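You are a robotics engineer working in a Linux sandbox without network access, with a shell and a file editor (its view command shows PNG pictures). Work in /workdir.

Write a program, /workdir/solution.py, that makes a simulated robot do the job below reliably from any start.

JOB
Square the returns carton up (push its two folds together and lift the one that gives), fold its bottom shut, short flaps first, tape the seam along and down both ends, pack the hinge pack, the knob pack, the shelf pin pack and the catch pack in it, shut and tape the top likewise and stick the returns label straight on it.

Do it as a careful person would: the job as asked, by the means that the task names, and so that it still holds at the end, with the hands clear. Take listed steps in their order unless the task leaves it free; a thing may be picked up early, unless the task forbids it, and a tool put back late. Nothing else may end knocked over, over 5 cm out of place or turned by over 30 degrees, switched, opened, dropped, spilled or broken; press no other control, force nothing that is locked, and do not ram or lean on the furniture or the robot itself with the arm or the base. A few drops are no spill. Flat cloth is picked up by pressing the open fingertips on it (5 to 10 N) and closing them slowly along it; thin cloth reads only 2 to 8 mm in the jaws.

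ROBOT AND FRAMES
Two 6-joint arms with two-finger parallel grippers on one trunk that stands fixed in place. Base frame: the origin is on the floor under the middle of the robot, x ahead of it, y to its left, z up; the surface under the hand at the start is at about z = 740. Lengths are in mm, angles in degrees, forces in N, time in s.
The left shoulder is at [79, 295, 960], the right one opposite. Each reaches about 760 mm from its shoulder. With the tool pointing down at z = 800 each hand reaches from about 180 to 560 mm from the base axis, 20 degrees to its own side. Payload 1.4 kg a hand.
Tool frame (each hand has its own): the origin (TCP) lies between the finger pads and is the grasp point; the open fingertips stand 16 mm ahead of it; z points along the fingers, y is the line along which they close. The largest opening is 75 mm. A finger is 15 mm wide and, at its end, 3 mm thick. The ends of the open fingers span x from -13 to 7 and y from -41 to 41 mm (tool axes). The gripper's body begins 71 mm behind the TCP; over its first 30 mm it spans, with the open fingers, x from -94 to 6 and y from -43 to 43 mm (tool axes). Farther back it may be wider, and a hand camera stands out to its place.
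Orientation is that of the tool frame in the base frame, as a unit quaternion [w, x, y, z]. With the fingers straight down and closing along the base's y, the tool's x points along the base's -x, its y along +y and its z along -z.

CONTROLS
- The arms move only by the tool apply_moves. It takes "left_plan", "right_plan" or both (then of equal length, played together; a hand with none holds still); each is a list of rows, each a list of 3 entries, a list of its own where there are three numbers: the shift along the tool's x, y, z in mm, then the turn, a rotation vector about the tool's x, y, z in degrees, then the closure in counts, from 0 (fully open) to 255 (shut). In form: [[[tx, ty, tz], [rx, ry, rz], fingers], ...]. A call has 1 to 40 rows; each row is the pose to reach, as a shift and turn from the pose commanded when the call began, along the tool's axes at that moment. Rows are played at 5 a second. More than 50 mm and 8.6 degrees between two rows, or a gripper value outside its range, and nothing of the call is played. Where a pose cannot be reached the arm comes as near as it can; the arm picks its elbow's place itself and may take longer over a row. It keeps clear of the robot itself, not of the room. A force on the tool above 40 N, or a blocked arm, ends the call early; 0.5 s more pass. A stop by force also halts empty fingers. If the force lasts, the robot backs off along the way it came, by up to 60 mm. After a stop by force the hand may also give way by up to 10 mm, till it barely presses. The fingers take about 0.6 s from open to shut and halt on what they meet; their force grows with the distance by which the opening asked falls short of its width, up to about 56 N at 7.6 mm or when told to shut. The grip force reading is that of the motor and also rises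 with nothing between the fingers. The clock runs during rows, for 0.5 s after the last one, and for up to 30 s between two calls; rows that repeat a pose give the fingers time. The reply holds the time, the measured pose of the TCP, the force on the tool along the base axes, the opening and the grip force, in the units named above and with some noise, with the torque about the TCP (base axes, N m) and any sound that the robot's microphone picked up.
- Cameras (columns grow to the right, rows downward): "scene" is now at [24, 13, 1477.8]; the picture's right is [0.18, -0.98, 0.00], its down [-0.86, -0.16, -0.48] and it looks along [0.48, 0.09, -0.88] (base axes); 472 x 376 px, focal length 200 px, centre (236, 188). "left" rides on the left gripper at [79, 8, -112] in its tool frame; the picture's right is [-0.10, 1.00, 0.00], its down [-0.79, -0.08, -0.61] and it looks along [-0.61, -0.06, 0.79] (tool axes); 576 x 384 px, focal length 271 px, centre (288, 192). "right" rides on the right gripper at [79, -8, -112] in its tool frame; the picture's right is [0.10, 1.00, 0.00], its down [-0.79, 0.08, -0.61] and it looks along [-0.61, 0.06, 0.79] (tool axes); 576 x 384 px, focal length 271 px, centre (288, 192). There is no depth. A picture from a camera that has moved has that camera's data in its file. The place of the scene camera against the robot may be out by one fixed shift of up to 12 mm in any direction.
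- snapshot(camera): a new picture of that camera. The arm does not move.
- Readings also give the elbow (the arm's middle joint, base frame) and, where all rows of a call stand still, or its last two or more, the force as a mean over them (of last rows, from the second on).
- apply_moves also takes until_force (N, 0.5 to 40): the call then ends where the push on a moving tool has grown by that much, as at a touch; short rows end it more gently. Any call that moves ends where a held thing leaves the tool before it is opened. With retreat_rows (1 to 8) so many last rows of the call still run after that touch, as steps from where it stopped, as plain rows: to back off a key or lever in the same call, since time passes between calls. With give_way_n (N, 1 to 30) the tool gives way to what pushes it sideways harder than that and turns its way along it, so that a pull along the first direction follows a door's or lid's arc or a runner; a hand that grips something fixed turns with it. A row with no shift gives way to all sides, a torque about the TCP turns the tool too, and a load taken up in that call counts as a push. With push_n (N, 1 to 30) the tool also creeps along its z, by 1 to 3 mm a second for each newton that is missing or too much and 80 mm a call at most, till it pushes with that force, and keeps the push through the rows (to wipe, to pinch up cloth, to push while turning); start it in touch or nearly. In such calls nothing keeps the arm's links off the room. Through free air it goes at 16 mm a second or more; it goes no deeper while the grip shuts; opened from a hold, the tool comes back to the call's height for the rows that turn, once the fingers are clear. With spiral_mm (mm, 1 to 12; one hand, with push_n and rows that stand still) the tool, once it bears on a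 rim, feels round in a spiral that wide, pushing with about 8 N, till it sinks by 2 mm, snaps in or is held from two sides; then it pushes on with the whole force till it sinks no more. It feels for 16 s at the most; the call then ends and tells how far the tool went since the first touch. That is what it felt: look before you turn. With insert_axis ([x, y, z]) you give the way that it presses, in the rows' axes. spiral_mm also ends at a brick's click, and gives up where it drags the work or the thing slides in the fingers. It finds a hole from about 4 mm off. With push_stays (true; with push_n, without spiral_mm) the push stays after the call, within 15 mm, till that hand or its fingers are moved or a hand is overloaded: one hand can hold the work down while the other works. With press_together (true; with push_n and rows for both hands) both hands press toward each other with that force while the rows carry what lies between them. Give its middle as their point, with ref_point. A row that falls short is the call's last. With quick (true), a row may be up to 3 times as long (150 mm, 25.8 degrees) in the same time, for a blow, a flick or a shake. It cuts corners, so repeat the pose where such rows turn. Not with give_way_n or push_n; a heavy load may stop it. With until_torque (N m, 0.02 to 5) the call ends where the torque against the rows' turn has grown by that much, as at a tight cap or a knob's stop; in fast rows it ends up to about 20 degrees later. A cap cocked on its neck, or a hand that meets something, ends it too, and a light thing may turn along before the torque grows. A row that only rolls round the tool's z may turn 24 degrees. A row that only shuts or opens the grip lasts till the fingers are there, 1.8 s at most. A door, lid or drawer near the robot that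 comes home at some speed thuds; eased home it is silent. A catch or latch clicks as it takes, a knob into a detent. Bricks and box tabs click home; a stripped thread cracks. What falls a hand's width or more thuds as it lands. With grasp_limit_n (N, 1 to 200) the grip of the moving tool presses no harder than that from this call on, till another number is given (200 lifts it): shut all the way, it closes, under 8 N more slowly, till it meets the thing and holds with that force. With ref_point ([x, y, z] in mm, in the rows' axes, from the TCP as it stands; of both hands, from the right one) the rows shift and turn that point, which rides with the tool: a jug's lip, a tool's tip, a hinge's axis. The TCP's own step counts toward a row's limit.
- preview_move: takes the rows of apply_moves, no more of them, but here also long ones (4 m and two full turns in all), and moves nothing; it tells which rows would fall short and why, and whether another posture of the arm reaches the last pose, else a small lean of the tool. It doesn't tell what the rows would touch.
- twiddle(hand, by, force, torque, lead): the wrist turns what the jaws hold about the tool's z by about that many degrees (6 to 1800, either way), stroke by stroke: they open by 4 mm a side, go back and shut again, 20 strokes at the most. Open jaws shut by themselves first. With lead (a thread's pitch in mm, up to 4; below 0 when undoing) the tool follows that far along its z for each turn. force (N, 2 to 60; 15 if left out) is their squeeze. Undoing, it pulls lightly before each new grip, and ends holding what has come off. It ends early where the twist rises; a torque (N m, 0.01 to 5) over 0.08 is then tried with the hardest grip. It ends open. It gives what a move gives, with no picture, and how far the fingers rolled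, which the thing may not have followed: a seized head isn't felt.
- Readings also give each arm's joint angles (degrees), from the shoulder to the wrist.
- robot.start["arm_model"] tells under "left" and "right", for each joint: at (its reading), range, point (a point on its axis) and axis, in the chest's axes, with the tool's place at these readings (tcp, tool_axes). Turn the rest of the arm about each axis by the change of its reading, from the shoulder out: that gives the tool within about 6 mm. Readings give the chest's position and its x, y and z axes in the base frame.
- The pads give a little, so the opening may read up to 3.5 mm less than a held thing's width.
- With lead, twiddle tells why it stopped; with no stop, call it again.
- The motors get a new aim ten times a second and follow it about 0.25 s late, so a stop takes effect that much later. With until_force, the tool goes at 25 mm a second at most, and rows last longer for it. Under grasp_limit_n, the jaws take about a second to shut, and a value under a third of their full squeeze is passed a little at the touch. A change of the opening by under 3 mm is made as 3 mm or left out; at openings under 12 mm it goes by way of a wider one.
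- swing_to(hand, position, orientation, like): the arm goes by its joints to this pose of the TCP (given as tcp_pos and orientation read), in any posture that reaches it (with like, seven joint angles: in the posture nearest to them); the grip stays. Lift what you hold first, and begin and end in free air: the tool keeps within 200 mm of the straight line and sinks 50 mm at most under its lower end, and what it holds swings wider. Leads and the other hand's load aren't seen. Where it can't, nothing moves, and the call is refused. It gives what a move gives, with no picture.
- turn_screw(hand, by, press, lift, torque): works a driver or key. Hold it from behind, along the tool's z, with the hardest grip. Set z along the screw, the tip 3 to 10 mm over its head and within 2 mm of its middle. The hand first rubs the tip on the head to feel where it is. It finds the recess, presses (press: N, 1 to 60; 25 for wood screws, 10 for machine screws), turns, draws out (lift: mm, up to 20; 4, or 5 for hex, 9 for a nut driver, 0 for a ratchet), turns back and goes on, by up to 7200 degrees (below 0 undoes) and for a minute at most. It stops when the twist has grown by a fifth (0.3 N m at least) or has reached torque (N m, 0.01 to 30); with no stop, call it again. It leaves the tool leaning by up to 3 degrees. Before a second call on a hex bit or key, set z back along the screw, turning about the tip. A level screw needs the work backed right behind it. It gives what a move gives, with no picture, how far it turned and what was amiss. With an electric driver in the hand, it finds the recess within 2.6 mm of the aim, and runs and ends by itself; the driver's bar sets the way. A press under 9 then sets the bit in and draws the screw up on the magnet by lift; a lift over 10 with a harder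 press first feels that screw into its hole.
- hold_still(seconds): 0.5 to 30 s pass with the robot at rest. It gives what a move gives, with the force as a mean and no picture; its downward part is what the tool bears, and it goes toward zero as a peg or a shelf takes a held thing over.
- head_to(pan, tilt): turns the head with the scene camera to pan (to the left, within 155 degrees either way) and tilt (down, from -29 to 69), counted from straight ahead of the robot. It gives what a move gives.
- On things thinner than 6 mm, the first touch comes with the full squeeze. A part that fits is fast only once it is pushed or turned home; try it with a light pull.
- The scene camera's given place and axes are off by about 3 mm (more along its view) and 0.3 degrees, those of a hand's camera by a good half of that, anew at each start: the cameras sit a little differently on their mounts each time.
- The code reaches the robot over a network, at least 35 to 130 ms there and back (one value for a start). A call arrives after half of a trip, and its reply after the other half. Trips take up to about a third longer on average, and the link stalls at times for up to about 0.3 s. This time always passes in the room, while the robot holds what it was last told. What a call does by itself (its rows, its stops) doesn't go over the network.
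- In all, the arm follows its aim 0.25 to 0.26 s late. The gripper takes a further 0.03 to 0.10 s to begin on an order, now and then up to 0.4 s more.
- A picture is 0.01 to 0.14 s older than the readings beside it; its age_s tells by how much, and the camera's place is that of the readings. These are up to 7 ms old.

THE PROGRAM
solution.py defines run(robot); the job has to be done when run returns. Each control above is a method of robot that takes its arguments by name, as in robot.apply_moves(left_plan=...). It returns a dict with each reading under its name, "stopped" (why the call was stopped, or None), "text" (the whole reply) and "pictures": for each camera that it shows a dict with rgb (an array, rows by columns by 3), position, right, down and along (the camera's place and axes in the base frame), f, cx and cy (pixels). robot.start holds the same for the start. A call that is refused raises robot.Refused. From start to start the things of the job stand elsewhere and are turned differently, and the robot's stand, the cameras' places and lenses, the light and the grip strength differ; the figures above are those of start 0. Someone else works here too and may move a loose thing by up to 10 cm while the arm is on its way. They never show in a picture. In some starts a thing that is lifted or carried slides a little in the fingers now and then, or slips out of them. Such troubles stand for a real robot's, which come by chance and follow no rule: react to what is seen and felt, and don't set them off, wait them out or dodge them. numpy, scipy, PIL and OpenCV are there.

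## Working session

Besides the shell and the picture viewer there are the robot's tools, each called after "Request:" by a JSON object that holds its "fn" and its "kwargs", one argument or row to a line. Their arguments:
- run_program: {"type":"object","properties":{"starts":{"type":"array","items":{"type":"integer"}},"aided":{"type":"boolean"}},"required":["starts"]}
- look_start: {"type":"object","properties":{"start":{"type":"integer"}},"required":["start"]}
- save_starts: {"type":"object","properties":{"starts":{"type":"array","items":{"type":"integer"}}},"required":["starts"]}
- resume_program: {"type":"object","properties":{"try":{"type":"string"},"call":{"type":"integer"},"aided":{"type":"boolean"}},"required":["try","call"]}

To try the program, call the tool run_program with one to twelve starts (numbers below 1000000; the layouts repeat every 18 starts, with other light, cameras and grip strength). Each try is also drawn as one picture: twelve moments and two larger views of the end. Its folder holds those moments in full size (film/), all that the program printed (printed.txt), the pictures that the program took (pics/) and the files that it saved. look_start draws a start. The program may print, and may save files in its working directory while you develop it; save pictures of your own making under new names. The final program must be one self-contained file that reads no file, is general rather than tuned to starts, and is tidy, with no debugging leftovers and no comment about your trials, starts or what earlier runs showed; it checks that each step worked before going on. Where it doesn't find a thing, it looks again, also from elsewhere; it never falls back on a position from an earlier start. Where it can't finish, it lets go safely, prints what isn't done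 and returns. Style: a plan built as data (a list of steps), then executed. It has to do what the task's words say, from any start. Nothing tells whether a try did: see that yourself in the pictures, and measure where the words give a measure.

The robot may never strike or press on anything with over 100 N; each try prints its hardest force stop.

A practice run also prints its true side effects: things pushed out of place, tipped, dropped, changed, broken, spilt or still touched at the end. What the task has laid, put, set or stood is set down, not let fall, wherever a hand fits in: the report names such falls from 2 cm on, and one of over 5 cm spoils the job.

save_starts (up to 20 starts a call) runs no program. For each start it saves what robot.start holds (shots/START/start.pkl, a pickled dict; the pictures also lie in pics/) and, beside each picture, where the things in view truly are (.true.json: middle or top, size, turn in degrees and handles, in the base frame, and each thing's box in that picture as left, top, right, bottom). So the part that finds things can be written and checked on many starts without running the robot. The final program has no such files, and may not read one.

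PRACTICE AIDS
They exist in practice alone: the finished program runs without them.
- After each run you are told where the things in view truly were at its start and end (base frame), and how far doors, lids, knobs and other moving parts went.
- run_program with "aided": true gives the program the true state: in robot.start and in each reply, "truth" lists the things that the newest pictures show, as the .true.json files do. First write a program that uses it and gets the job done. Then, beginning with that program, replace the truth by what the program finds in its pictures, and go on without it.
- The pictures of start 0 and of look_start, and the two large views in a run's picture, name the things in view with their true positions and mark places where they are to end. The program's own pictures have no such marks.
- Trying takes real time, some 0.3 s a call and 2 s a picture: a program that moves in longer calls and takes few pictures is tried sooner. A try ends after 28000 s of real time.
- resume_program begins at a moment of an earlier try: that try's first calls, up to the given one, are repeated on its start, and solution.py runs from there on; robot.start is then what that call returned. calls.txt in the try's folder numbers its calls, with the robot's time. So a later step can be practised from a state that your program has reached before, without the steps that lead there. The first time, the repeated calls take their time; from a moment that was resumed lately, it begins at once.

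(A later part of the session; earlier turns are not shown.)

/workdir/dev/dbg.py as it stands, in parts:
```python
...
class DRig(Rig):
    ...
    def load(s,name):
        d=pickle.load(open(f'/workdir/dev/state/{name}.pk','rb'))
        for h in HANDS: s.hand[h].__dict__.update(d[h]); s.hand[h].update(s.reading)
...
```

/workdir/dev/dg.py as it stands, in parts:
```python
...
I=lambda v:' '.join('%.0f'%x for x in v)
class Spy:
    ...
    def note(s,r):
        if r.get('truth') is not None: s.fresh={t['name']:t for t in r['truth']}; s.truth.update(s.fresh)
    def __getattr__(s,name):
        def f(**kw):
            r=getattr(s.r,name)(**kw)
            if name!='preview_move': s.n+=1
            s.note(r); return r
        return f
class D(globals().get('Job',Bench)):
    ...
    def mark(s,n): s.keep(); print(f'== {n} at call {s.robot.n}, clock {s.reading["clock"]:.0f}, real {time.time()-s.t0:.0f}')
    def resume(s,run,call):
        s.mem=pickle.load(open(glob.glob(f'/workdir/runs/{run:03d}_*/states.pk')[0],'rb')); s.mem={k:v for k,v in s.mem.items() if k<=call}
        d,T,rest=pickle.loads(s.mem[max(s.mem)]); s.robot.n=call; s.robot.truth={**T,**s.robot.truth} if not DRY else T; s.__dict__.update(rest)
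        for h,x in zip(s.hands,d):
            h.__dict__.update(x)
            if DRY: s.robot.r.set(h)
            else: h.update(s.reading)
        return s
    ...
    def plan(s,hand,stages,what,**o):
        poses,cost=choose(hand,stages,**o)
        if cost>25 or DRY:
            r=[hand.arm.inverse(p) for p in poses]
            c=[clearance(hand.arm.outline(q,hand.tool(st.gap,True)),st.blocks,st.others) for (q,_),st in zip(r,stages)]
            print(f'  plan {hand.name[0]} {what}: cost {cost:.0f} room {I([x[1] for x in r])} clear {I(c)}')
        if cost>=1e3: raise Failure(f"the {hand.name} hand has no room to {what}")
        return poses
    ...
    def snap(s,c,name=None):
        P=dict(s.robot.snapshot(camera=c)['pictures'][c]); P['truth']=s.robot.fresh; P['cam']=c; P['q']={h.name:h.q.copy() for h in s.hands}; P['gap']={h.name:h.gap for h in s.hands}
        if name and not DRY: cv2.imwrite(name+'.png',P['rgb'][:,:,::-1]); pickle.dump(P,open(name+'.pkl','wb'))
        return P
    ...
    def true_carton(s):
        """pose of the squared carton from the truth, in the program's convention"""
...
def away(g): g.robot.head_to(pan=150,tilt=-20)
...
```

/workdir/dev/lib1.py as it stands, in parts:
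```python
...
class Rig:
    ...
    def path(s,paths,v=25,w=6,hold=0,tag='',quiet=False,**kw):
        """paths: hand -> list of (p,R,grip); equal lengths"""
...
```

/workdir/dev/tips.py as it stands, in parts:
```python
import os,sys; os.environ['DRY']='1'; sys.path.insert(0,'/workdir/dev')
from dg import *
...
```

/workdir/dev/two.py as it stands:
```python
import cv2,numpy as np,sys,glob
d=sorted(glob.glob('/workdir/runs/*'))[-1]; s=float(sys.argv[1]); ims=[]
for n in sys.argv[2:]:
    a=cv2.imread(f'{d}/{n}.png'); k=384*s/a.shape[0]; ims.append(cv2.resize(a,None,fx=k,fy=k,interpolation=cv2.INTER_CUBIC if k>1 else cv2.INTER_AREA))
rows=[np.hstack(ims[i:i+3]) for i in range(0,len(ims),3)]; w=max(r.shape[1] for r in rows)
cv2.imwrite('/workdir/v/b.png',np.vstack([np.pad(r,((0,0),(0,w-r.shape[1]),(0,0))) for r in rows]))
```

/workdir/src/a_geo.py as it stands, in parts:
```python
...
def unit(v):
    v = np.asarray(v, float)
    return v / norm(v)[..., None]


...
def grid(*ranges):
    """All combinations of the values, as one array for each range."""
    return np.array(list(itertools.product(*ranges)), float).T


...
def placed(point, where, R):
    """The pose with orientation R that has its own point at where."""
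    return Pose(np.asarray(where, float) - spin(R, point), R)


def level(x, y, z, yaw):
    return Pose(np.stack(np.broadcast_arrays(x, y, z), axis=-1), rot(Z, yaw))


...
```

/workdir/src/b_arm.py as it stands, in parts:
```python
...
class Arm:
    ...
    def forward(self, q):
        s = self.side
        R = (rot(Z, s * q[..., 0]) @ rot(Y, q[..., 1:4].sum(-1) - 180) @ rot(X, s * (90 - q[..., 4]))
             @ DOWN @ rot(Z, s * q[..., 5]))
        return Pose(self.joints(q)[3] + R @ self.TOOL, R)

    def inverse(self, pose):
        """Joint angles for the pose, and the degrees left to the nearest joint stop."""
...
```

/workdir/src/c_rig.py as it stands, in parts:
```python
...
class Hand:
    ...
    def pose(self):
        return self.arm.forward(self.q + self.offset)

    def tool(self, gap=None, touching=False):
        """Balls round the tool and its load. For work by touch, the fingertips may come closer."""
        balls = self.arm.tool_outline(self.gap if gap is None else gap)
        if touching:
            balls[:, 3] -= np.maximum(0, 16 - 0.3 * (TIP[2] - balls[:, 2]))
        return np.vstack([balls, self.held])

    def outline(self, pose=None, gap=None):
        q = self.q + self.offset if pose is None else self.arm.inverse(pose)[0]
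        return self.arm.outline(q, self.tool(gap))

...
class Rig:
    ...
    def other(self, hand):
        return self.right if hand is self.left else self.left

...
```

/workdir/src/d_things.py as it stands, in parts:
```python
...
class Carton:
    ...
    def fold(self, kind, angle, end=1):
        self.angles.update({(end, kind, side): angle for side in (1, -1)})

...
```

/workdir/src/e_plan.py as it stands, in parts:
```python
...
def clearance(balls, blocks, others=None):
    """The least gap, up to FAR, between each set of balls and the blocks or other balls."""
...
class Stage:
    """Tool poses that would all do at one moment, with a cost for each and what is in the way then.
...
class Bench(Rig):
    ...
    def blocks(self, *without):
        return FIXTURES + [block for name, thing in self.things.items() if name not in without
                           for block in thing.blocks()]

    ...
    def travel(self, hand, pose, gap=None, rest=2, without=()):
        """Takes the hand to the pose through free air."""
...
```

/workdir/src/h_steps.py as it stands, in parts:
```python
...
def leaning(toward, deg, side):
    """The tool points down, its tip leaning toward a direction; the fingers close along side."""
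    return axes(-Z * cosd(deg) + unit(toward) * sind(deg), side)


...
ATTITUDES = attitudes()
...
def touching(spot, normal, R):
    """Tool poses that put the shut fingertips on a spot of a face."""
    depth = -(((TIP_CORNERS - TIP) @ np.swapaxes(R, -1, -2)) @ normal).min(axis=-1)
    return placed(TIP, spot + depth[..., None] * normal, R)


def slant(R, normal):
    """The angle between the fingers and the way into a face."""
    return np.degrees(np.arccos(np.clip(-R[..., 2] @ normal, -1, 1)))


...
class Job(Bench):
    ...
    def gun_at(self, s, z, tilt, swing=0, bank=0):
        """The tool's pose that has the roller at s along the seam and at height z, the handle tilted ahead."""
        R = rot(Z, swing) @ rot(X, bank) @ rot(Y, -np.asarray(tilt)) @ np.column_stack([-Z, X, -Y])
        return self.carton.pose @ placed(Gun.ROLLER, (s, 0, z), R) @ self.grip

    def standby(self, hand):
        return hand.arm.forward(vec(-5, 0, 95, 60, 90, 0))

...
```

```bash
cd /workdir; ./lg; python3 dev/two.py 1.3 l0 s0
```

```text
/workdir/runs/061_start5
   ## 191 released mid 369 -132 874 yaw -71 z 0 0 100 dz 0 lw 89.8 F -3 4 -2 | 1 -1 2 bb=90 Fb=90 lb=90
    TEXT 194 ['heard: rip, rip'] 
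   ## 196 (0, 67, 20, 0, -6) mid 370 -131 874 yaw -70 z 0 0 100 dz 0 lw 89.8 F 9 -17 6 | -2 -2 -2 bb=90 Fb=90 lb=90
      roller 7 -5 67 F 1 -2 -2 [] 40
    TEXT 197 ['heard: rip, rip'] 
   ## 199 (-50, 67, 38, 0, -6) mid 370 -131 874 yaw -70 z 0 0 100 dz 0 lw 89.8 F 9 -16 6 | -1 -3 -4 bb=90 Fb=90 lb=90
      roller -50 -5 67 F 3 -2 -4 [] 40
   ## 202 (-100, 67, 50, 0, -6, -3) mid 370 -131 874 yaw -70 z 0 0 100 dz 0 lw 89.8 F 8 -18 6 | 0 -1 -3 bb=90 Fb=90 lb=90
      roller -116 3 62 F 1 -0 -3 [] 12
    TEXT 203 ['heard: snap'] 
   ## 205 (-120, 63, 52, 0, -3, -5) mid 370 -131 874 yaw -70 z 0 0 100 dz 0 lw 89.8 F 8 -18 6 | -1 -5 -5 bb=90 Fb=90 lb=90
      roller -130 4 62 F 4 -2 -5 [] 6
   ## 208 (-126, 51, 52, 1, -1, -6) mid 370 -131 874 yaw -70 z 0 0 100 dz 0 lw 89.8 F 9 -17 5 | -0 -5 -4 bb=90 Fb=90 lb=90
      roller -126 2 57 F 5 -2 -4 [] 6
    TEXT 209 ['heard: rip'] 
   ## 211 (-126, 25, 52, 2, -1, -7) mid 373 -141 874 yaw -70 z 0 0 100 dz 0 lw 89.8 F 9 -17 5 | -1 1 1 bb=90 Fb=90 lb=90
      roller -116 -1 47 F -2 -0 1 [] 8
   ## 214 (-126, -5, 52, 2, -1, -8) mid 382 -164 874 yaw -69 z 0 0 100 dz 0 lw 89.8 F 8 -18 6 | -2 1 7 bb=90 Fb=90 lb=90
      roller -93 -3 46 F -2 -1 7 [] 11
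== down at call 214, clock 339, real 51
   ## 217 (-126, -5, 44, 2, -1, -8) mid 384 -174 874 yaw -70 z 0 0 100 dz 0 lw 89.8 F 9 -17 5 | -1 7 7 bb=90 Fb=90 lb=90
      roller -82 -3 48 F -6 1 7 [] 21
   ## 220 (-130, -8, 36, 2, -1, -8) mid 388 -177 874 yaw -70 z 0 0 100 dz 0 lw 89.8 F 8 -17 5 | -3 7 14 bb=90 Fb=90 lb=90
      roller -79 -1 48 F -7 -0 14 [] 33
   ## 223 (-136, -12, 28, 2, -1, -8) mid 388 -177 874 yaw -70 z 0 0 100 dz 0 lw 89.8 F 9 -18 5 | -2 4 16 bb=90 Fb=90 lb=90
      roller -80 3 49 F -4 -1 16 [] 40
   ## 226 (-160, -20, 28, 0, 0, -8) mid 382 -179 874 yaw -70 z 0 0 100 dz 0 lw 89.8 F 8 -17 5 | 2 -1 14 bb=90 Fb=90 lb=90
      roller -80 -2 49 F 1 1 14 [] 36
== t at call 227, clock 347, real 66
```

View /workdir/v/b.png

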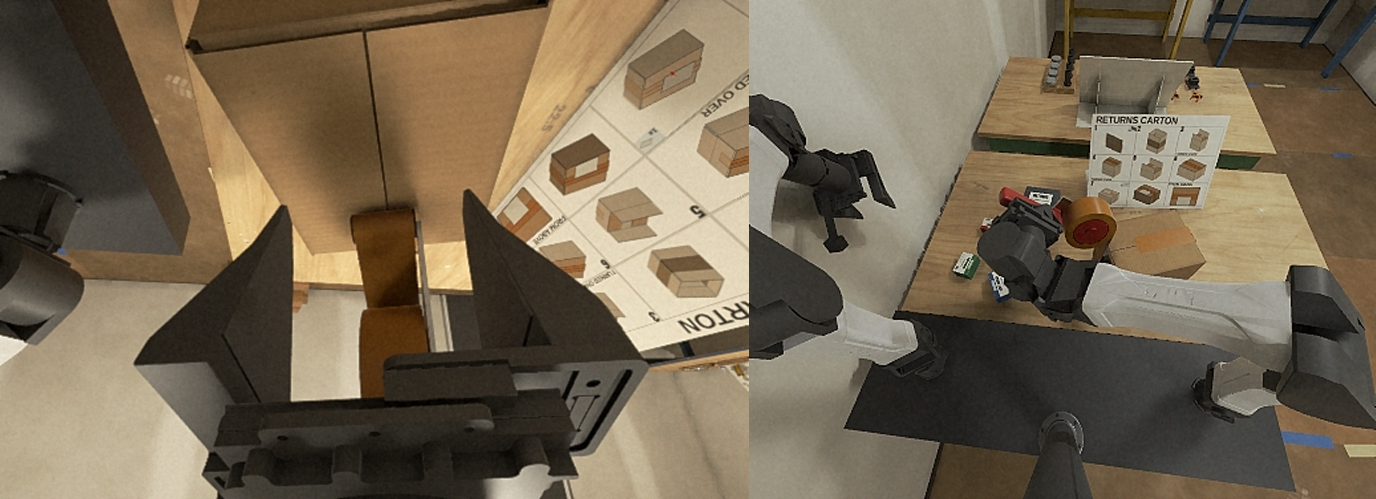

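```bash
cd /workdir; d=runs/061_start5; ls $d/pics | head -40; python3 -c "
import cv2,numpy as np,glob
fs=sorted(glob.glob('$d/pics/*scene.png'))[-12:]
ims=[cv2.resize(cv2.imread(f)[110:250,180:370],None,fx=2.4,fy=2.4,interpolation=cv2.INTER_CUBIC) for f in fs]
for f,i in zip(fs,ims): cv2.putText(i,f.split('/')[-1],(5,15),0,.5,(0,255,255))
cv2.imwrite('v/b.png',np.vstack([np.hstack(ims[i:i+4]) for i in (0,4,8)]))"
```

```text
232_scene.json
232_scene.png
234_scene.json
234_scene.png
235_left.json
235_left.png
238_right.json
238_right.png
239_scene.json
239_scene.png
241_right.json
241_right.png
242_scene.json
242_scene.png
244_right.json
244_right.png
245_scene.json
245_scene.png
247_right.json
247_right.png
248_scene.json
248_scene.png
250_right.json
250_right.png
251_scene.json
251_scene.png
253_right.json
253_right.png
254_scene.json
254_scene.png
256_right.json
256_right.png
257_scene.json
257_scene.png
259_right.json
259_right.png
260_scene.json
260_scene.png
262_right.json
262_right.png
```

View /workdir/v/b.png

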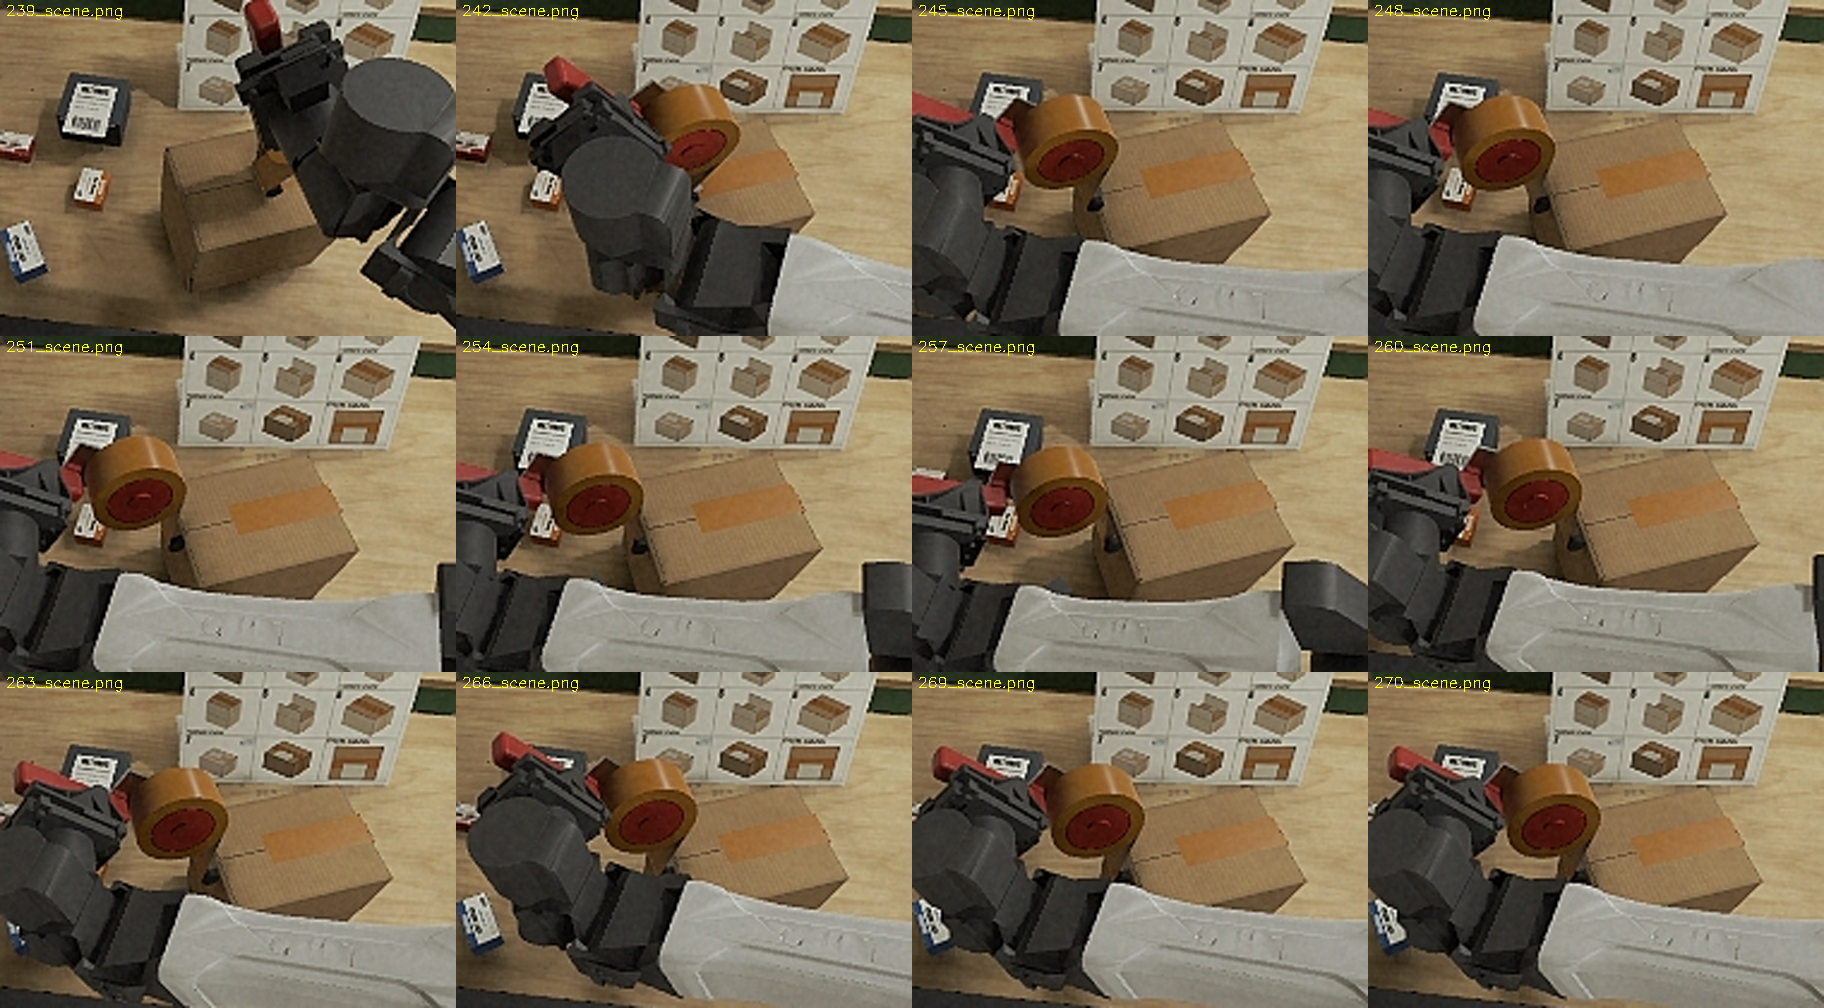

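```bash
cd /workdir; d=runs/061_start5; python3 -c "
import cv2,numpy as np,glob
fs=sorted(glob.glob('$d/pics/*right.png'))[-12:]
ims=[cv2.resize(cv2.imread(f),None,fx=.6,fy=.6,interpolation=cv2.INTER_AREA) for f in fs]
for f,i in zip(fs,ims): cv2.putText(i,f.split('/')[-1],(5,15),0,.5,(0,255,255))
ims+=[ims[0]*0]*(12-len(ims))
cv2.imwrite('v/b.png',np.vstack([np.hstack(ims[i:i+4]) for i in (0,4,8)]))"; cd dev; python3 - <<'E'
from dg import *
import builtins; print=builtins.print
m=pickle.load(open('../runs/061_start5/states.pk','rb'))
for k in sorted(m):
    if k<185: continue
    d,T,rest=pickle.loads(m[k]); h=d[1]; A=h['arm']; now=A.forward(h['q']+h['offset']); C=rest['things']['carton'].pose
    r=lambda P:I(C.inv()@((P@rest['grip'].inv())@Gun.ROLLER))
    print(k,'now',r(now),'aim',r(h['aim'].pose),'sent',r(A.forward(A.inverse(h['sent'])[0]+h['offset'])),'dq',np.round(A.inverse(h['sent'])[0]-h['q'],1),'q',I(h['q']),'gap',h['gap'],h['squeeze'],I(now.p))
E
```

```text
185 now 40 -1 66 aim 50 -0 67 sent 40 -4 64 dq [ 0.2 -0.2  0.1  0.6  0.2 -0.1] q 15 -33 130 2 83 -2 gap 21.9 54.9 405 -197 1143
189 now 40 -1 66 aim 50 -0 67 sent 40 -4 64 dq [ 0.2 -0.2  0.1  0.6  0.2 -0.1] q 15 -33 130 2 83 -2 gap 21.9 54.9 405 -197 1143
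190 now 41 -1 67 aim 50 -0 67 sent 40 -4 64 dq [ 0.2 -0.1  0.1  0.6  0.1 -0.1] q 15 -33 130 2 83 -2 gap 21.9 54.9 404 -197 1144
193 now 40 -1 67 aim 50 -0 67 sent 40 -4 64 dq [ 0.2 -0.1  0.1  0.6  0.1 -0.3] q 15 -33 130 2 83 -2 gap 21.9 54.7 404 -197 1144
194 now 1 -4 62 aim 0 0 67 sent 0 -2 65 dq [ 0.3  0.1 -0.2 -0.3  0.4 -0.3] q 49 -27 128 -2 120 -16 gap 21.9 55.0 369 -98 1140
197 now -55 -5 59 aim -50 0 67 sent -58 1 64 dq [-0.1  0.2 -0.2 -2.4  0.4 -1. ] q 70 -7 120 -11 142 -29 gap 21.9 55.8 330 8 1119
200 now -119 4 54 aim -100 0 67 sent -113 3 60 dq [ 0.1 -0.2 -0.2  0.1  0.6 -1.6] q 77 12 104 -11 150 -34 gap 21.9 54.2 312 98 1098
203 now -132 4 54 aim -120 0 63 sent -124 2 64 dq [ 0.3  0.3 -0.7 -0.1  1.9 -2.3] q 78 18 96 -4 150 -33 gap 21.9 54.8 309 121 1091
206 now -128 1 49 aim -126 0 51 sent -116 -1 62 dq [ 0.1  0.2 -0.7  0.3  1.7 -2.9] q 78 20 95 -3 151 -33 gap 21.9 55.3 310 123 1080
209 now -115 -1 38 aim -126 0 25 sent -109 -3 40 dq [-0.1  0.1  0.5 -0.8  1.4 -0.7] q 78 22 97 -4 151 -35 gap 21.9 55.3 313 121 1059
212 now -91 -4 33 aim -126 -0 -5 sent -109 -3 10 dq [-0.2  0.3  0.6 -1.5 -0.2  5.6] q 78 24 100 -7 152 -40 gap 21.9 55.1 317 115 1036
214 now -91 -4 33 aim -126 -0 -5 sent -109 -3 10 dq [-0.2  0.3  0.6 -1.5 -0.2  5.6] q 78 24 100 -7 152 -40 gap 21.9 55.1 317 115 1036
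215 now -85 -2 35 aim -126 0 -5 sent -107 -2 8 dq [-0.4  0.   0.5  0.5 -1.4  7.8] q 76 18 103 -7 150 -36 gap 21.9 54.9 327 93 1056
218 now -83 3 34 aim -130 -0 -8 sent -110 -1 4 dq [-0.8  0.1  0.4  2.4 -1.7 10.4] q 73 12 107 -8 148 -32 gap 21.9 55.7 336 75 1072
221 now -89 14 32 aim -136 -0 -12 sent -116 1 -2 dq [-0.5  0.4  1.   4.1 -1.7 11.5] q 70 7 110 -9 144 -26 gap 22.5 55.5 348 57 1088
224 now -99 8 25 aim -160 -0 -20 sent -158 6 -11 dq [-0.1  0.6  0.3  1.2 -3.2 14.6] q 72 11 106 -7 146 -26 gap 23.4 55.0 340 73 1076
227 now -99 8 25 aim -160 -0 -20 sent -158 6 -11 dq [-0.1  0.6  0.3  1.2 -3.2 14.6] q 72 11 106 -7 146 -26 gap 23.4 55.0 340 73 1076
```

View /workdir/v/b.png

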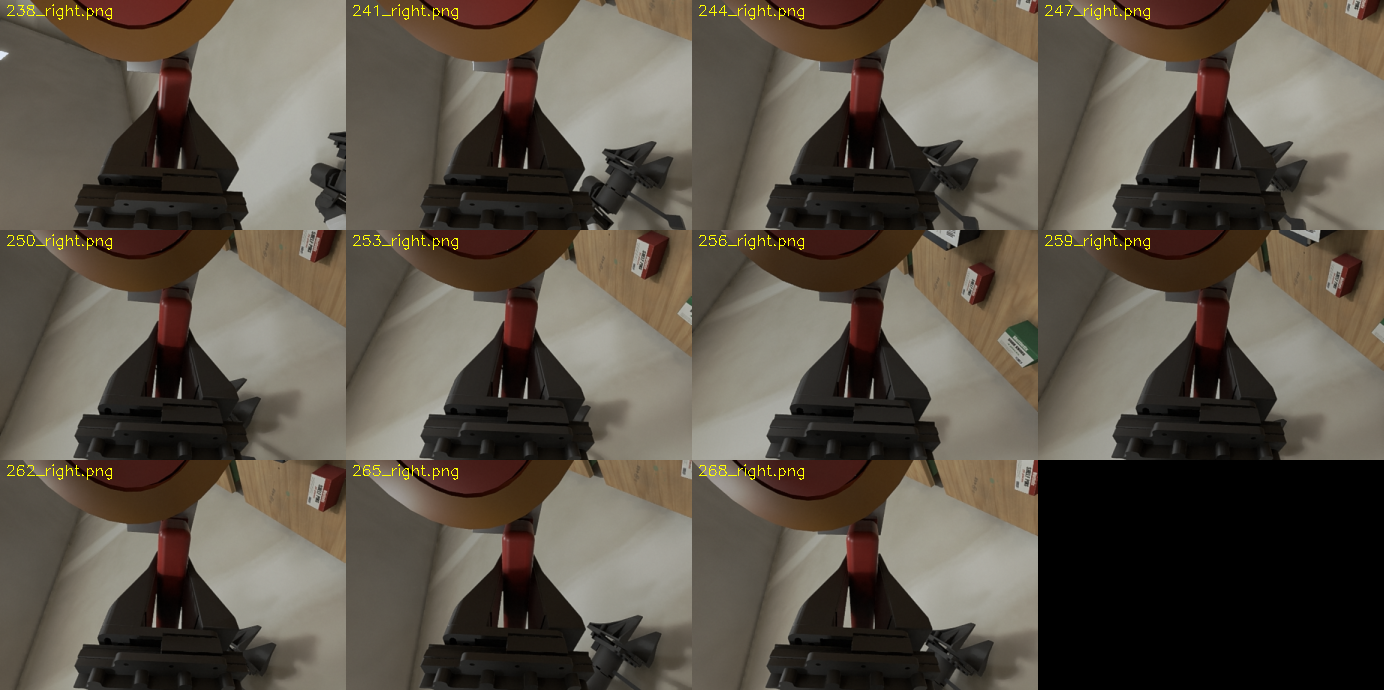

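```bash
cd /workdir; cat > dev/srch6.py <<'E'
import os; os.environ['DRY']='1'
from dg import *
import builtins; print=builtins.print
sys.path.insert(0,'/workdir'); from importlib.machinery import SourceFileLoader
Dry=SourceFileLoader('drm','/workdir/dr').load_module().Dry
g=D(Dry(5),5).resume(60,189); L,R=g.hands; c=g.carton; c.fold(1,90); g.grip=g.WORK_GRIP; R.held=g.gun.balls(g.grip.inv())
PATH=[(145,-15,2),(126,51,2),(30,67,5),(-40,67,20),(-100,67,45),(-126,51,54),(-126,-10,54),(-126,-10,38),(-170,-10,38)]
def test(P,verbose=False):
    c.pose=P; qs=[R.arm.inverse(g.gun_at(*a)) for a in PATH]
    balls=np.array([R.arm.outline(q,R.tool()) for q,_ in qs])
    room=min(r for _,r in qs); cl=clearance(balls,FIXTURES).min()
    out=[]
    A=ATTITUDES[slant(ATTITUDES,Z)<36]
    for x,y in ((-80,64),(-20,64),(40,64),(90,64)):
        poses=P@touching(vec(x,y,55),Z,A)
        q,r=L.arm.inverse(poses); ok=r>8
        if not ok.any(): out.append('  - '); continue
        b=L.arm.outline(q[ok],L.tool(0,True))
        k=clearance(b,g.blocks('leaflet','carton'),np.vstack(balls[2:]))
        i=np.argmax(np.minimum(k,r[ok])); out.append('%3.0f/%2.0f'%(k[i],r[ok][i]))
    print(I(P.p[:2]),'%.0f'%P.yaw,'right room %.0f clear %.0f'%(room,cl),' '.join(out))
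if __name__=='__main__':
  for x in (370,410,450):
    for y in (-190,-130,-70):
        for yaw in (-50,-62,-74,-86): test(level(x,y,874,yaw))
E
cd dev; time python3 srch6.py
```

```text
370 -190 -50 right room 20 clear -34  31/26  15/10   1/ 8   - 
370 -190 -62 right room 26 clear -22   5/22 -10/14   -    - 
370 -190 -74 right room 21 clear 7 -23/15 -30/11   -    - 
370 -190 -86 right room 16 clear 31 -32/13 -39/22   -    - 
370 -130 -50 right room 30 clear -55  29/29  15/17   1/ 9  -4/12
370 -130 -62 right room 26 clear -25   3/14 -11/35 -30/30   - 
370 -130 -74 right room 20 clear -2 -24/12 -31/16 -39/12   - 
370 -130 -86 right room 14 clear 20 -42/ 9 -56/14 -61/ 9   - 
370 -70 -50 right room 32 clear -54   9/44  -2/19 -10/15 -18/15
370 -70 -62 right room 25 clear -31 -12/38 -22/ 9 -31/20 -38/14
370 -70 -74 right room 18 clear -11 -25/39 -33/23 -41/18 -53/12
370 -70 -86 right room 12 clear 12 -42/ 9 -53/40 -55/24 -60/12
410 -190 -50 right room 21 clear -14  12/30  -0/18   -    - 
410 -190 -62 right room 32 clear 9  -5/21 -25/16   -    - 
410 -190 -74 right room 27 clear 31 -23/33 -35/13   -    - 
410 -190 -86 right room 21 clear 40 -35/14 -58/10   -    - 
410 -130 -50 right room 31 clear -18  15/23   1/14  -7/ 9   - 
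410 -130 -62 right room 32 clear 1  -4/13 -26/ 9 -37/15   - 
410 -130 -74 right room 25 clear 19 -25/12 -33/18 -49/14   - 
410 -130 -86 right room 18 clear 39 -47/20 -58/14 -58/ 8   - 
410 -70 -50 right room 37 clear -22  13/10  -5/17 -23/13 -37/10
410 -70 -62 right room 30 clear -7 -19/45 -28/39 -35/ 9 -47/16
410 -70 -74 right room 23 clear 9 -28/48 -37/25 -56/19 -61/14
410 -70 -86 right room 16 clear 28 -47/10 -53/36 -59/14 -68/10
450 -190 -50 right room 22 clear 26   9/11  -6/ 9   -    - 
450 -190 -62 right room 34 clear 39 -14/ 9 -36/10   -    - 
450 -190 -74 right room 33 clear 40 -29/20   -    -    - 
450 -190 -86 right room 25 clear 40 -40/17   -    -    - 
450 -130 -50 right room 33 clear 13   5/19  -5/13 -25/10   - 
450 -130 -62 right room 38 clear 26 -17/15 -25/ 9   -    - 
450 -130 -74 right room 30 clear 40 -30/38 -41/20   -    - 
450 -130 -86 right room 22 clear 40 -51/ 9 -61/14   -    - 
450 -70 -50 right room 37 clear 5   7/12  -9/19 -28/15   - 
450 -70 -62 right room 36 clear 14 -22/27 -28/28 -39/10   - 
450 -70 -74 right room 27 clear 27 -31/18 -45/12 -64/17   - 
450 -70 -86 right room 16 clear 40 -49/40 -53/14 -62/11   - 
real	1m3.775s
user	0m40.164s
sys	0m23.657s
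```

```bash
cd /workdir; python3 - <<'E'
s=open('dev/dg.py').read()
s=s.replace("""            s.note(r); return r""","""            if name=='snapshot' and 'heard' in r.get('text',''): print('    (between calls)',[l for l in r['text'].split('\\n') if 'heard' in l])
            s.note(r); return r""")
open('dev/dg.py','w').write(s)
E
cat > solution.py <<'E'
import sys; sys.path.insert(0,'/workdir/dev')
from dg import *
def run(robot):
    g=D(robot,5).resume(60,189); L,R=g.hands; c=g.carton; c.fold(1,90)
    hold=L.aim.pose
    g.go(L,Way(hold),hold+Z*30,hold+Z*70,step=10,rest=1)
    g.travel(L,L.arm.forward(vec(0,-30,75,60,90,0)))
    at=g.grip.inv()@Gun.ROLLER
    def w(s,z,l,fs=0,fz=0,b=0): return Way(g.gun_at(s,z,l,0,b),0,c.pose.R@vec(fs,0,fz),at)
    def rep(tag):
        G=g.true_gun(); P=g.true_carton(); print(g.robot.n,tag,'carton',I(c.pose.inv()@P.p),'dz %.0f'%(P.R[2,0]*224),'roller',I(P.inv()@(G@Gun.ROLLER)),'F',I(c.pose.R.T@R.force),'dq',np.round(R.arm.inverse(R.sent)[0]-R.q,1))
    for k,a in enumerate([(0,65,20,0,-10),(-40,63,38,0,-10),(-70,61,52,0,-10,-3),(-90,61,54,0,-10,-5),(-102,61,54,0,-8,-5),(-112,61,54,0,-6,-5),(-120,56,54,0,-4,-5),(-126,46,54,0,-2,-6),(-126,33,54,0,-2,-7),(-126,20,54,0,-2,-7),(-126,5,54,0,-2,-8),(-126,-10,54,0,-2,-8)]):
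        g.go(R,w(*a),step=8,turn=4,rest=2); rep(a)
        if k==3: g.mark('edge')
    g.snap('scene','s0'); g.mark('t')
    away(g)
E
./dr | cut -c1-170 | grep '!!'
```

```text
(no output)
```

Request:
{"fn": "resume_program", "kwargs": {
  "try": "060_start5",
  "call": 189,
  "aided": true
}}

```text
start 5: the program ran to its end; ended at 349 s after 40 calls; force stops 0; side effects: rc gun is still touched; picture: runs/062_start5/film.png
truly, at the start (base frame, mm): returns carton middle [393.0, -97.0, 742.0], turned -90.0 degrees; hinge pack middle [292.0, 218.0, 760.0], turned 31.0 degrees; returns carton inside top [346.0, -97.0, 823.0], turned -90.0 degrees; knob pack middle [344.0, 339.0, 759.0], turned 170.0 degrees; shelf pin pack middle [500.0, 291.0, 755.0], turned 85.0 degrees; catch pack middle [422.0, 123.0, 757.0], turned 173.0 degrees; returns label middle [558.0, 144.0, 815.0], turned -94.0 degrees; returns carton left bottom flap middle [304.0, -67.0, 748.0], turned to 0.0 degrees (shut 90.0, open 0.0); returns carton front bottom flap middle [300.0, -97.0, 742.0], turned to 0.0 degrees (shut 90.0, open 0.0); returns carton left wall middle [394.0, -67.0, 748.0], turned to 2.0 degrees (shut 90.0, open 0.0); returns carton back bottom flap middle [299.0, -257.0, 751.0], turned to 0.0 degrees (shut 90.0, open 0.0); returns carton back wall middle [393.0, -257.0, 751.0], turned to 178.0 degrees (shut 90.0, open 0.0); returns carton left top flap middle [483.0, -67.0, 748.0], turned to 0.0 degrees (shut 90.0, open 0.0); returns carton front top flap middle [487.0, -97.0, 742.0], turned to 0.0 degrees (shut 90.0, open 0.0); returns carton back top flap middle [487.0, -257.0, 751.0], turned to 0.0 degrees (shut 90.0, open 0.0); label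 feeder middle [583.0, 142.0, 777.0], turned -94.0 degrees
truly, at the end (base frame, mm): returns carton middle [294.0, -160.0, 874.0], turned -70.0 degrees; returns carton inside top [371.0, -132.0, 921.0], turned -70.0 degrees; knob pack middle [344.0, 339.0, 759.0], turned 170.0 degrees; shelf pin pack middle [500.0, 291.0, 755.0], turned 85.0 degrees; red tape gun middle [312.0, 79.0, 989.0], turned -75.0 degrees; returns carton left wall middle [332.0, -27.0, 874.0], turned to 89.8 degrees (shut 90.0, open 0.0); returns carton left bottom flap middle [346.0, -65.0, 923.0], turned to 90.0 degrees (shut 90.0, open 0.0); returns carton left top flap middle [333.0, -28.0, 784.0], turned to 1.3 degrees (shut 90.0, open 0.0); returns carton back bottom flap middle [410.0, -118.0, 927.0], turned to 90.3 degrees (shut 90.0, open 0.0); returns carton front bottom flap middle [332.0, -146.0, 927.0], turned to 90.3 degrees (shut 90.0, open 0.0); returns carton back wall middle [448.0, -104.0, 874.0], turned to 90.2 degrees (shut 90.0, open 0.0); returns carton right wall middle [410.0, -237.0, 874.0], turned to 89.8 degrees (shut 90.0, open 0.0)
truly, parts that move: returns carton left bottom flap turns from 90 (shut) to 0 (open) degrees: 0 at the start, 0 to 90 on the way, 90 at the end; returns carton front bottom flap turns from 90 (shut) to 0 (open) degrees: 0 at the start, 0 to 90.3 on the way, 90.3 at the end; returns carton left wall turns from 90 (shut) to 0 (open) degrees: 2 at the start, 2 to 89.8 on the way, 89.8 at the end; returns carton back bottom flap turns from 90 (shut) to 0 (open) degrees: 0 at the start, 0 to 90.3 on the way, 90.3 at the end; returns carton back wall turns from 90 (shut) to 0 (open) degrees: 178 at the start, 90.2 to 178 on the way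, 90.2 at the end; returns carton left top flap turns from 90 (shut) to 0 (open) degrees: 0 at the start, 0 to 1.3 on the way, 1.3 at the end; returns carton front top flap turns from 90 (shut) to 0 (open) degrees: 0 at the start, 0 to 0.9 on the way, 0.9 at the end; returns carton back top flap turns from 90 (shut) to 0 (open) degrees: 0 at the start, 0 to 0 on the way, 0 at the end
```

```bash
cd /workdir; ./lg; cat > dev/z.py <<'E'
# zoomed last n scene pictures: z.py n x0 y0 x1 y1 scale cols
import cv2,numpy as np,glob,sys
d=sorted(glob.glob('/workdir/runs/*'))[-1]; n,x0,y0,x1,y1=map(int,sys.argv[1:6]); k=float(sys.argv[6]); c=int(sys.argv[7])
fs=sorted(glob.glob(d+'/pics/*%s.png'%(sys.argv[8] if len(sys.argv)>8 else 'scene')))[-n:]
ims=[cv2.resize(cv2.imread(f)[y0:y1,x0:x1],None,fx=k,fy=k,interpolation=cv2.INTER_CUBIC if k>1 else cv2.INTER_AREA) for f in fs]
for f,i in zip(fs,ims): cv2.putText(i,f.split('/')[-1][:3],(5,15),0,.5,(0,255,255))
ims+=[ims[0]*0]*(-len(ims)%c)
cv2.imwrite('/workdir/v/b.png',np.vstack([np.hstack(ims[i:i+c]) for i in range(0,len(ims),c)]))
E
python3 dev/z.py 12 220 140 360 240 2.2 4
```

```text
/workdir/runs/062_start5
    TEXT 192 ['heard: rip, rip'] 
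194 (0, 65, 20, 0, -10) carton 0 1 0 dz 0 roller 8 -2 66 F 2 -2 2 dq [ 0.3  0.2 -0.1  2.7 -0.4  1.6]
    TEXT 195 ['heard: rip, rip'] 
197 (-40, 63, 38, 0, -10) carton 0 1 0 dz 0 roller -35 -8 67 F 2 -2 1 dq [-0.1  0.2  0.5 -2.  -0.8  2.1]
    TEXT 198 ['heard: rip'] 
200 (-70, 61, 52, 0, -10, -3) carton 0 1 0 dz 0 roller -67 -3 66 F 4 -1 2 dq [ 0.1  0.2 -0.1 -2.4 -1.1  4.2]
    TEXT 201 ['heard: rip'] 
203 (-90, 61, 54, 0, -10, -5) carton 0 1 0 dz 0 roller -92 5 66 F 3 -1 0 dq [ 0.2  0.3 -0.2 -0.6 -1.   4.9]
== edge at call 203, clock 331, real 32
    TEXT 204 ['heard: rip'] 
206 (-102, 61, 54, 0, -8, -5) carton 0 1 0 dz 0 roller -105 1 67 F 4 -1 -0 dq [ 0.   0.2 -0.2 -0.8 -0.8  3.2]
209 (-112, 61, 54, 0, -6, -5) carton 1 1 0 dz 0 roller -131 5 51 F 5 -3 -5 dq [ 0.   0.1 -0.8 -0.1  0.6 -1.9]
212 (-120, 56, 54, 0, -4, -5) carton 1 1 0 dz 0 roller -137 7 50 F 4 -1 -4 dq [ 0.1  0.2 -0.5 -0.3  1.7 -3.2]
215 (-126, 46, 54, 0, -2, -6) carton 1 1 0 dz 0 roller -140 6 45 F 1 -1 -4 dq [ 0.1 -0.2 -0.3  0.1  1.6 -3. ]
218 (-126, 33, 54, 0, -2, -7) carton 1 1 0 dz 0 roller -136 5 36 F 4 -3 -4 dq [-0.1 -0.3 -0.3  0.2  0.9 -2.2]
221 (-126, 20, 54, 0, -2, -7) carton 1 1 0 dz 0 roller -135 4 24 F -1 -1 -2 dq [-0.1 -0.3  0.2 -1.2  0.9 -2.3]
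224 (-126, 5, 54, 0, -2, -8) carton 1 1 0 dz 0 roller -133 3 8 F 3 -3 -3 dq [-0.1 -0.2 -0.4 -0.6  0.7 -1.9]
227 (-126, -10, 54, 0, -2, -8) carton 1 1 0 dz 0 roller -133 1 -6 F -1 -1 -3 dq [-0.2 -0.2 -0.2 -0.8  0.7 -2. ]
== t at call 228, clock 346, real 60
```

View /workdir/v/b.png

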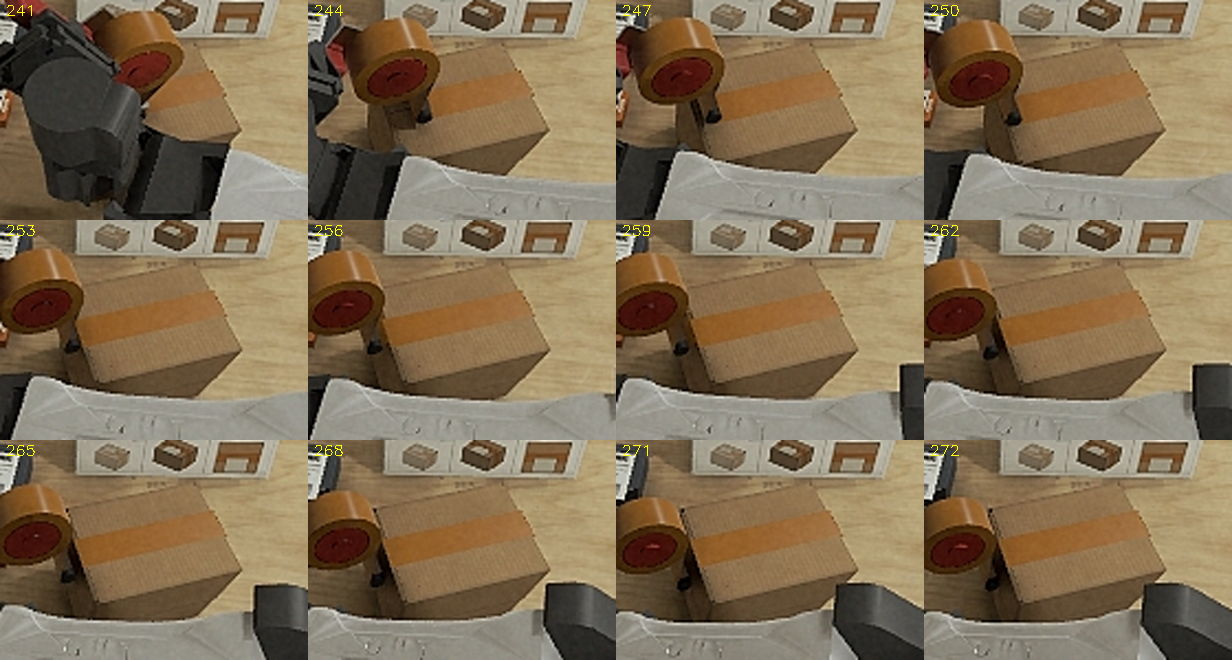

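```bash
cd /workdir; cat > solution.py <<'E'
import sys; sys.path.insert(0,'/workdir/dev')
from dg import *
def run(robot):
    g=D(robot,5).resume(62,228); L,R=g.hands; c=g.carton
    at=g.grip.inv()@Gun.ROLLER
    def w(s,z,l,fs=0,fz=0,b=0): return Way(g.gun_at(s,z,l,0,b),0,c.pose.R@vec(fs,0,fz),at)
    def rep(tag):
        G=g.true_gun(); P=g.true_carton(); print(g.robot.n,tag,'carton',I(c.pose.inv()@P.p),'dz %.0f'%(P.R[2,0]*224),'roller',I(P.inv()@(G@Gun.ROLLER)),'F',I(c.pose.R.T@R.force),'dq',np.round(R.arm.inverse(R.sent)[0]-R.q,1))
    for k,a in enumerate([(-118,-10,54,0,-2,-8),(-110,-10,54,0,-2,-8),(-102,-10,54,0,-2,-8),(-102,-10,44,0,-2,-8),(-102,-10,36,0,-2,-8),(-115,-10,28,0,-2,-8),(-140,-10,28,0,-2,-8),(-180,-10,28,0,-2,-8),(-220,0,28,0,-2,-8),(-220,150,20)]):
        g.go(R,w(*a),step=8,turn=4,rest=2); rep(a)
    c.pose=g.true_carton()
    g.travel(R,g.gun_at(200,120,0))
    g.travel(L,placed(TIP,c.pose@vec(-190,0,30),leaning(c.pose.R[:,0],20,c.pose.R[:,1]*-1)),60)
    g.snap('left','l0'); g.snap('scene','s0'); g.mark('t')
    away(g)
E
./dr | cut -c1-170 | tail -3
```

```text
236 (-180, -10, 28, 0, -2, -8) carton 0 0 0 dz 0 roller -180 4 -5 F -1 -1 1 dq [ 0.  0. -0.  0.  0. -0.]
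237 (-220, 0, 28, 0, -2, -8) carton 0 0 0 dz 0 roller -220 4 5 F -1 -1 1 dq [ 0.  0. -0.  0.  0.  0.]
238 (-220, 150, 20) carton 0 0 0 dz 0 roller -220 4 158 F -1 -1 1 dq [ 0. -0.  0. -0. -0. -0.]Traceback (most recent call last):
  File "/workdir/./dr", line 24, in <module>
    os.chdir(tempfile.mkdtemp()); solution.run(Dry(int(sys.argv[1]) if len(sys.argv)>1 else 5))
                                  ~~~~~~~~~~~~^^^^^^^^^^^^^^^^^^^^^^^^^^^^^^^^^^^^^^^^^^^^^^^^^
  File "/workdir/solution.py", line 13, in run
    g.travel(L,placed(TIP,c.pose@vec(-190,0,30),leaning(c.pose.R[:,0],20,c.pose.R[:,1]*-1)),60)
    ~~~~~~~~^^^^^^^^^^^^^^^^^^^^^^^^^^^^^^^^^^^^^^^^^^^^^^^^^^^^^^^^^^^^^^^^^^^^^^^^^^^^^^^^^^^
  File "/workdir/src/e_plan.py", line 154, in travel
    raise Failure(f"no free way for the {hand.name} hand")
a_geo.Failure: no free way for the left hand
```

```bash
cd /workdir; python3 - <<'E'
s=open('src/h_steps.py').read()
s=s.replace("""    def standby(self, hand):""","""    def viewpoint(self, hand, target, toward, distances=(220, 260, 300), sight=(-0.26, 0, 0.97)):
        \"\"\"A pose from which the hand's camera sees the target, looking about in the given direction.\"\"\"
        ray = ATTITUDES @ unit(sight)
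        off = np.degrees(np.arccos(np.clip(ray @ unit(toward), -1, 1)))
        index, distance = grid(np.flatnonzero(off < 35), distances)
        index = index.astype(int)
        poses = placed((79, -8 * hand.arm.side, -113), target - ray[index] * distance[:, None], ATTITUDES[index])
        stage = Stage(poses, off[index] ** 2 / 40 + (distance - distances[0]) / 20, self.blocks(), hand.aim.gap,
                      self.other(hand).outline(), shifts=[-20 * ray[index]])
        return self.plan(hand, [stage], "look")[0]

    def standby(self, hand):""")
open('src/h_steps.py','w').write(s)
s=open('solution.py').read()
s=s.replace("g.travel(L,placed(TIP,c.pose@vec(-190,0,30),leaning(c.pose.R[:,0],20,c.pose.R[:,1]*-1)),60)","g.travel(L,g.viewpoint(L,c.pose@vec(-114,0,20),c.pose.R@vec(1,0,-.6)))")
open('solution.py','w').write(s)
E
./dr | cut -c1-170 | tail -3
```

```text
238 (-220, 150, 20) carton 0 0 0 dz 0 roller -220 4 158 F -1 -1 1 dq [ 0. -0.  0. -0. -0. -0.]
  plan l look: cost 0 room 39 clear 40
== t at call 242, clock 28, real 1
```

Request:
{"fn": "resume_program", "kwargs": {
  "try": "062_start5",
  "call": 228,
  "aided": true
}}

```text
start 5: the program ran to its end; ended at 382 s after 36 calls; force stops 0; side effects: rc gun is still touched; picture: runs/063_start5/film.png
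truly, at the start (base frame, mm): returns carton middle [393.0, -97.0, 742.0], turned -90.0 degrees; hinge pack middle [292.0, 218.0, 760.0], turned 31.0 degrees; returns carton inside top [346.0, -97.0, 823.0], turned -90.0 degrees; knob pack middle [344.0, 339.0, 759.0], turned 170.0 degrees; shelf pin pack middle [500.0, 291.0, 755.0], turned 85.0 degrees; catch pack middle [422.0, 123.0, 757.0], turned 173.0 degrees; returns label middle [558.0, 144.0, 815.0], turned -94.0 degrees; returns carton left bottom flap middle [304.0, -67.0, 748.0], turned to 0.0 degrees (shut 90.0, open 0.0); returns carton front bottom flap middle [300.0, -97.0, 742.0], turned to 0.0 degrees (shut 90.0, open 0.0); returns carton left wall middle [394.0, -67.0, 748.0], turned to 2.0 degrees (shut 90.0, open 0.0); returns carton back bottom flap middle [299.0, -257.0, 751.0], turned to 0.0 degrees (shut 90.0, open 0.0); returns carton back wall middle [393.0, -257.0, 751.0], turned to 178.0 degrees (shut 90.0, open 0.0); returns carton left top flap middle [483.0, -67.0, 748.0], turned to 0.0 degrees (shut 90.0, open 0.0); returns carton front top flap middle [487.0, -97.0, 742.0], turned to 0.0 degrees (shut 90.0, open 0.0); returns carton back top flap middle [487.0, -257.0, 751.0], turned to 0.0 degrees (shut 90.0, open 0.0); label feeder middle [583.0, 142.0, 777.0], turned -94.0 degrees
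truly, at the end (base frame, mm): returns carton middle [302.0, -181.0, 874.0], turned -70.0 degrees; returns carton inside top [379.0, -153.0, 921.0], turned -70.0 degrees; red tape gun middle [456.0, -391.0, 1128.0], turned 30.0 degrees; returns carton left wall middle [341.0, -48.0, 874.0], turned to 89.8 degrees (shut 90.0, open 0.0); returns carton left bottom flap middle [355.0, -87.0, 923.0], turned to 90.0 degrees (shut 90.0, open 0.0); returns carton front bottom flap middle [340.0, -167.0, 927.0], turned to 90.2 degrees (shut 90.0, open 0.0); returns carton left top flap middle [341.0, -49.0, 784.0], turned to 1.3 degrees (shut 90.0, open 0.0); returns carton back bottom flap middle [418.0, -140.0, 927.0], turned to 90.3 degrees (shut 90.0, open 0.0); returns carton back wall middle [456.0, -126.0, 874.0], turned to 90.2 degrees (shut 90.0, open 0.0); returns carton front top flap middle [302.0, -181.0, 780.0], turned to 0.8 degrees (shut 90.0, open 0.0)
truly, parts that move: returns carton left bottom flap turns from 90 (shut) to 0 (open) degrees: 0 at the start, 0 to 90 on the way, 90 at the end; returns carton front bottom flap turns from 90 (shut) to 0 (open) degrees: 0 at the start, 0 to 90.3 on the way, 90.2 at the end; returns carton left wall turns from 90 (shut) to 0 (open) degrees: 2 at the start, 2 to 89.8 on the way, 89.8 at the end; returns carton back bottom flap turns from 90 (shut) to 0 (open) degrees: 0 at the start, 0 to 90.3 on the way, 90.3 at the end; returns carton back wall turns from 90 (shut) to 0 (open) degrees: 178 at the start, 90.2 to 178 on the way, 90.2 at the end; returns carton left top flap turns from 90 (shut) to 0 (open) degrees: 0 at the start, 0 to 1.3 on the way, 1.3 at the end; returns carton front top flap turns from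 90 (shut) to 0 (open) degrees: 0 at the start, 0 to 0.9 on the way, 0.8 at the end; returns carton back top flap turns from 90 (shut) to 0 (open) degrees: 0 at the start, 0 to 0 on the way, 0 at the end
```

```bash
cd /workdir; ./lg; python3 dev/two.py 1.3 l0 s0
```

```text
/workdir/runs/063_start5
231 (-118, -10, 54, 0, -2, -8) carton 5 2 0 dz 0 roller -128 1 -12 F -5 2 -4 dq [-0.2 -0.7 -0.5 -0.4  0.8 -2.3]
234 (-110, -10, 54, 0, -2, -8) carton 10 2 0 dz 0 roller -128 2 -13 F -5 2 -5 dq [-0.1 -0.7 -0.2 -0.6  0.8 -2.8]
237 (-102, -10, 54, 0, -2, -8) carton 16 1 0 dz 0 roller -128 0 -13 F -4 2 -4 dq [-0.2 -0.8 -0.1 -0.8  0.7 -3.3]
240 (-102, -10, 44, 0, -2, -8) carton 18 1 0 dz 0 roller -129 4 -9 F -5 2 -4 dq [-0.1 -0.5 -0.1 -0.2  0.7 -2.1]
243 (-102, -10, 36, 0, -2, -8) carton 24 2 0 dz 0 roller -132 4 -9 F -3 2 -4 dq [-0.1 -0.8 -0.2  0.2  0.9 -1.5]
246 (-115, -10, 28, 0, -2, -8) carton 24 2 0 dz 0 roller -142 2 -9 F -4 3 -4 dq [-0.1 -0.7  0.  -0.6  0.6 -1.4]
249 (-140, -10, 28, 0, -2, -8) carton 24 2 0 dz 0 roller -165 -1 -9 F 4 -2 -4 dq [-0.   0.  -0.4 -0.8  1.6 -1.5]
    TEXT 250 ['heard: snap'] 
252 (-180, -10, 28, 0, -2, -8) carton 24 2 0 dz 0 roller -206 0 -10 F 4 -2 -5 dq [-0.1 -0.1 -0.5 -0.4  1.7 -1.5]
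255 (-220, 0, 28, 0, -2, -8) carton 24 0 0 dz 0 roller -245 -3 1 F 6 -2 -6 dq [ 0.   0.5 -1.2 -0.1  1.9 -1.4]
258 (-220, 150, 20) carton 25 -1 0 dz 0 roller -249 -1 149 F -0 1 -7 dq [ 0.1 -0.5 -0.5 -1.   0.9 -2.2]
== t at call 263, clock 379, real 67
```

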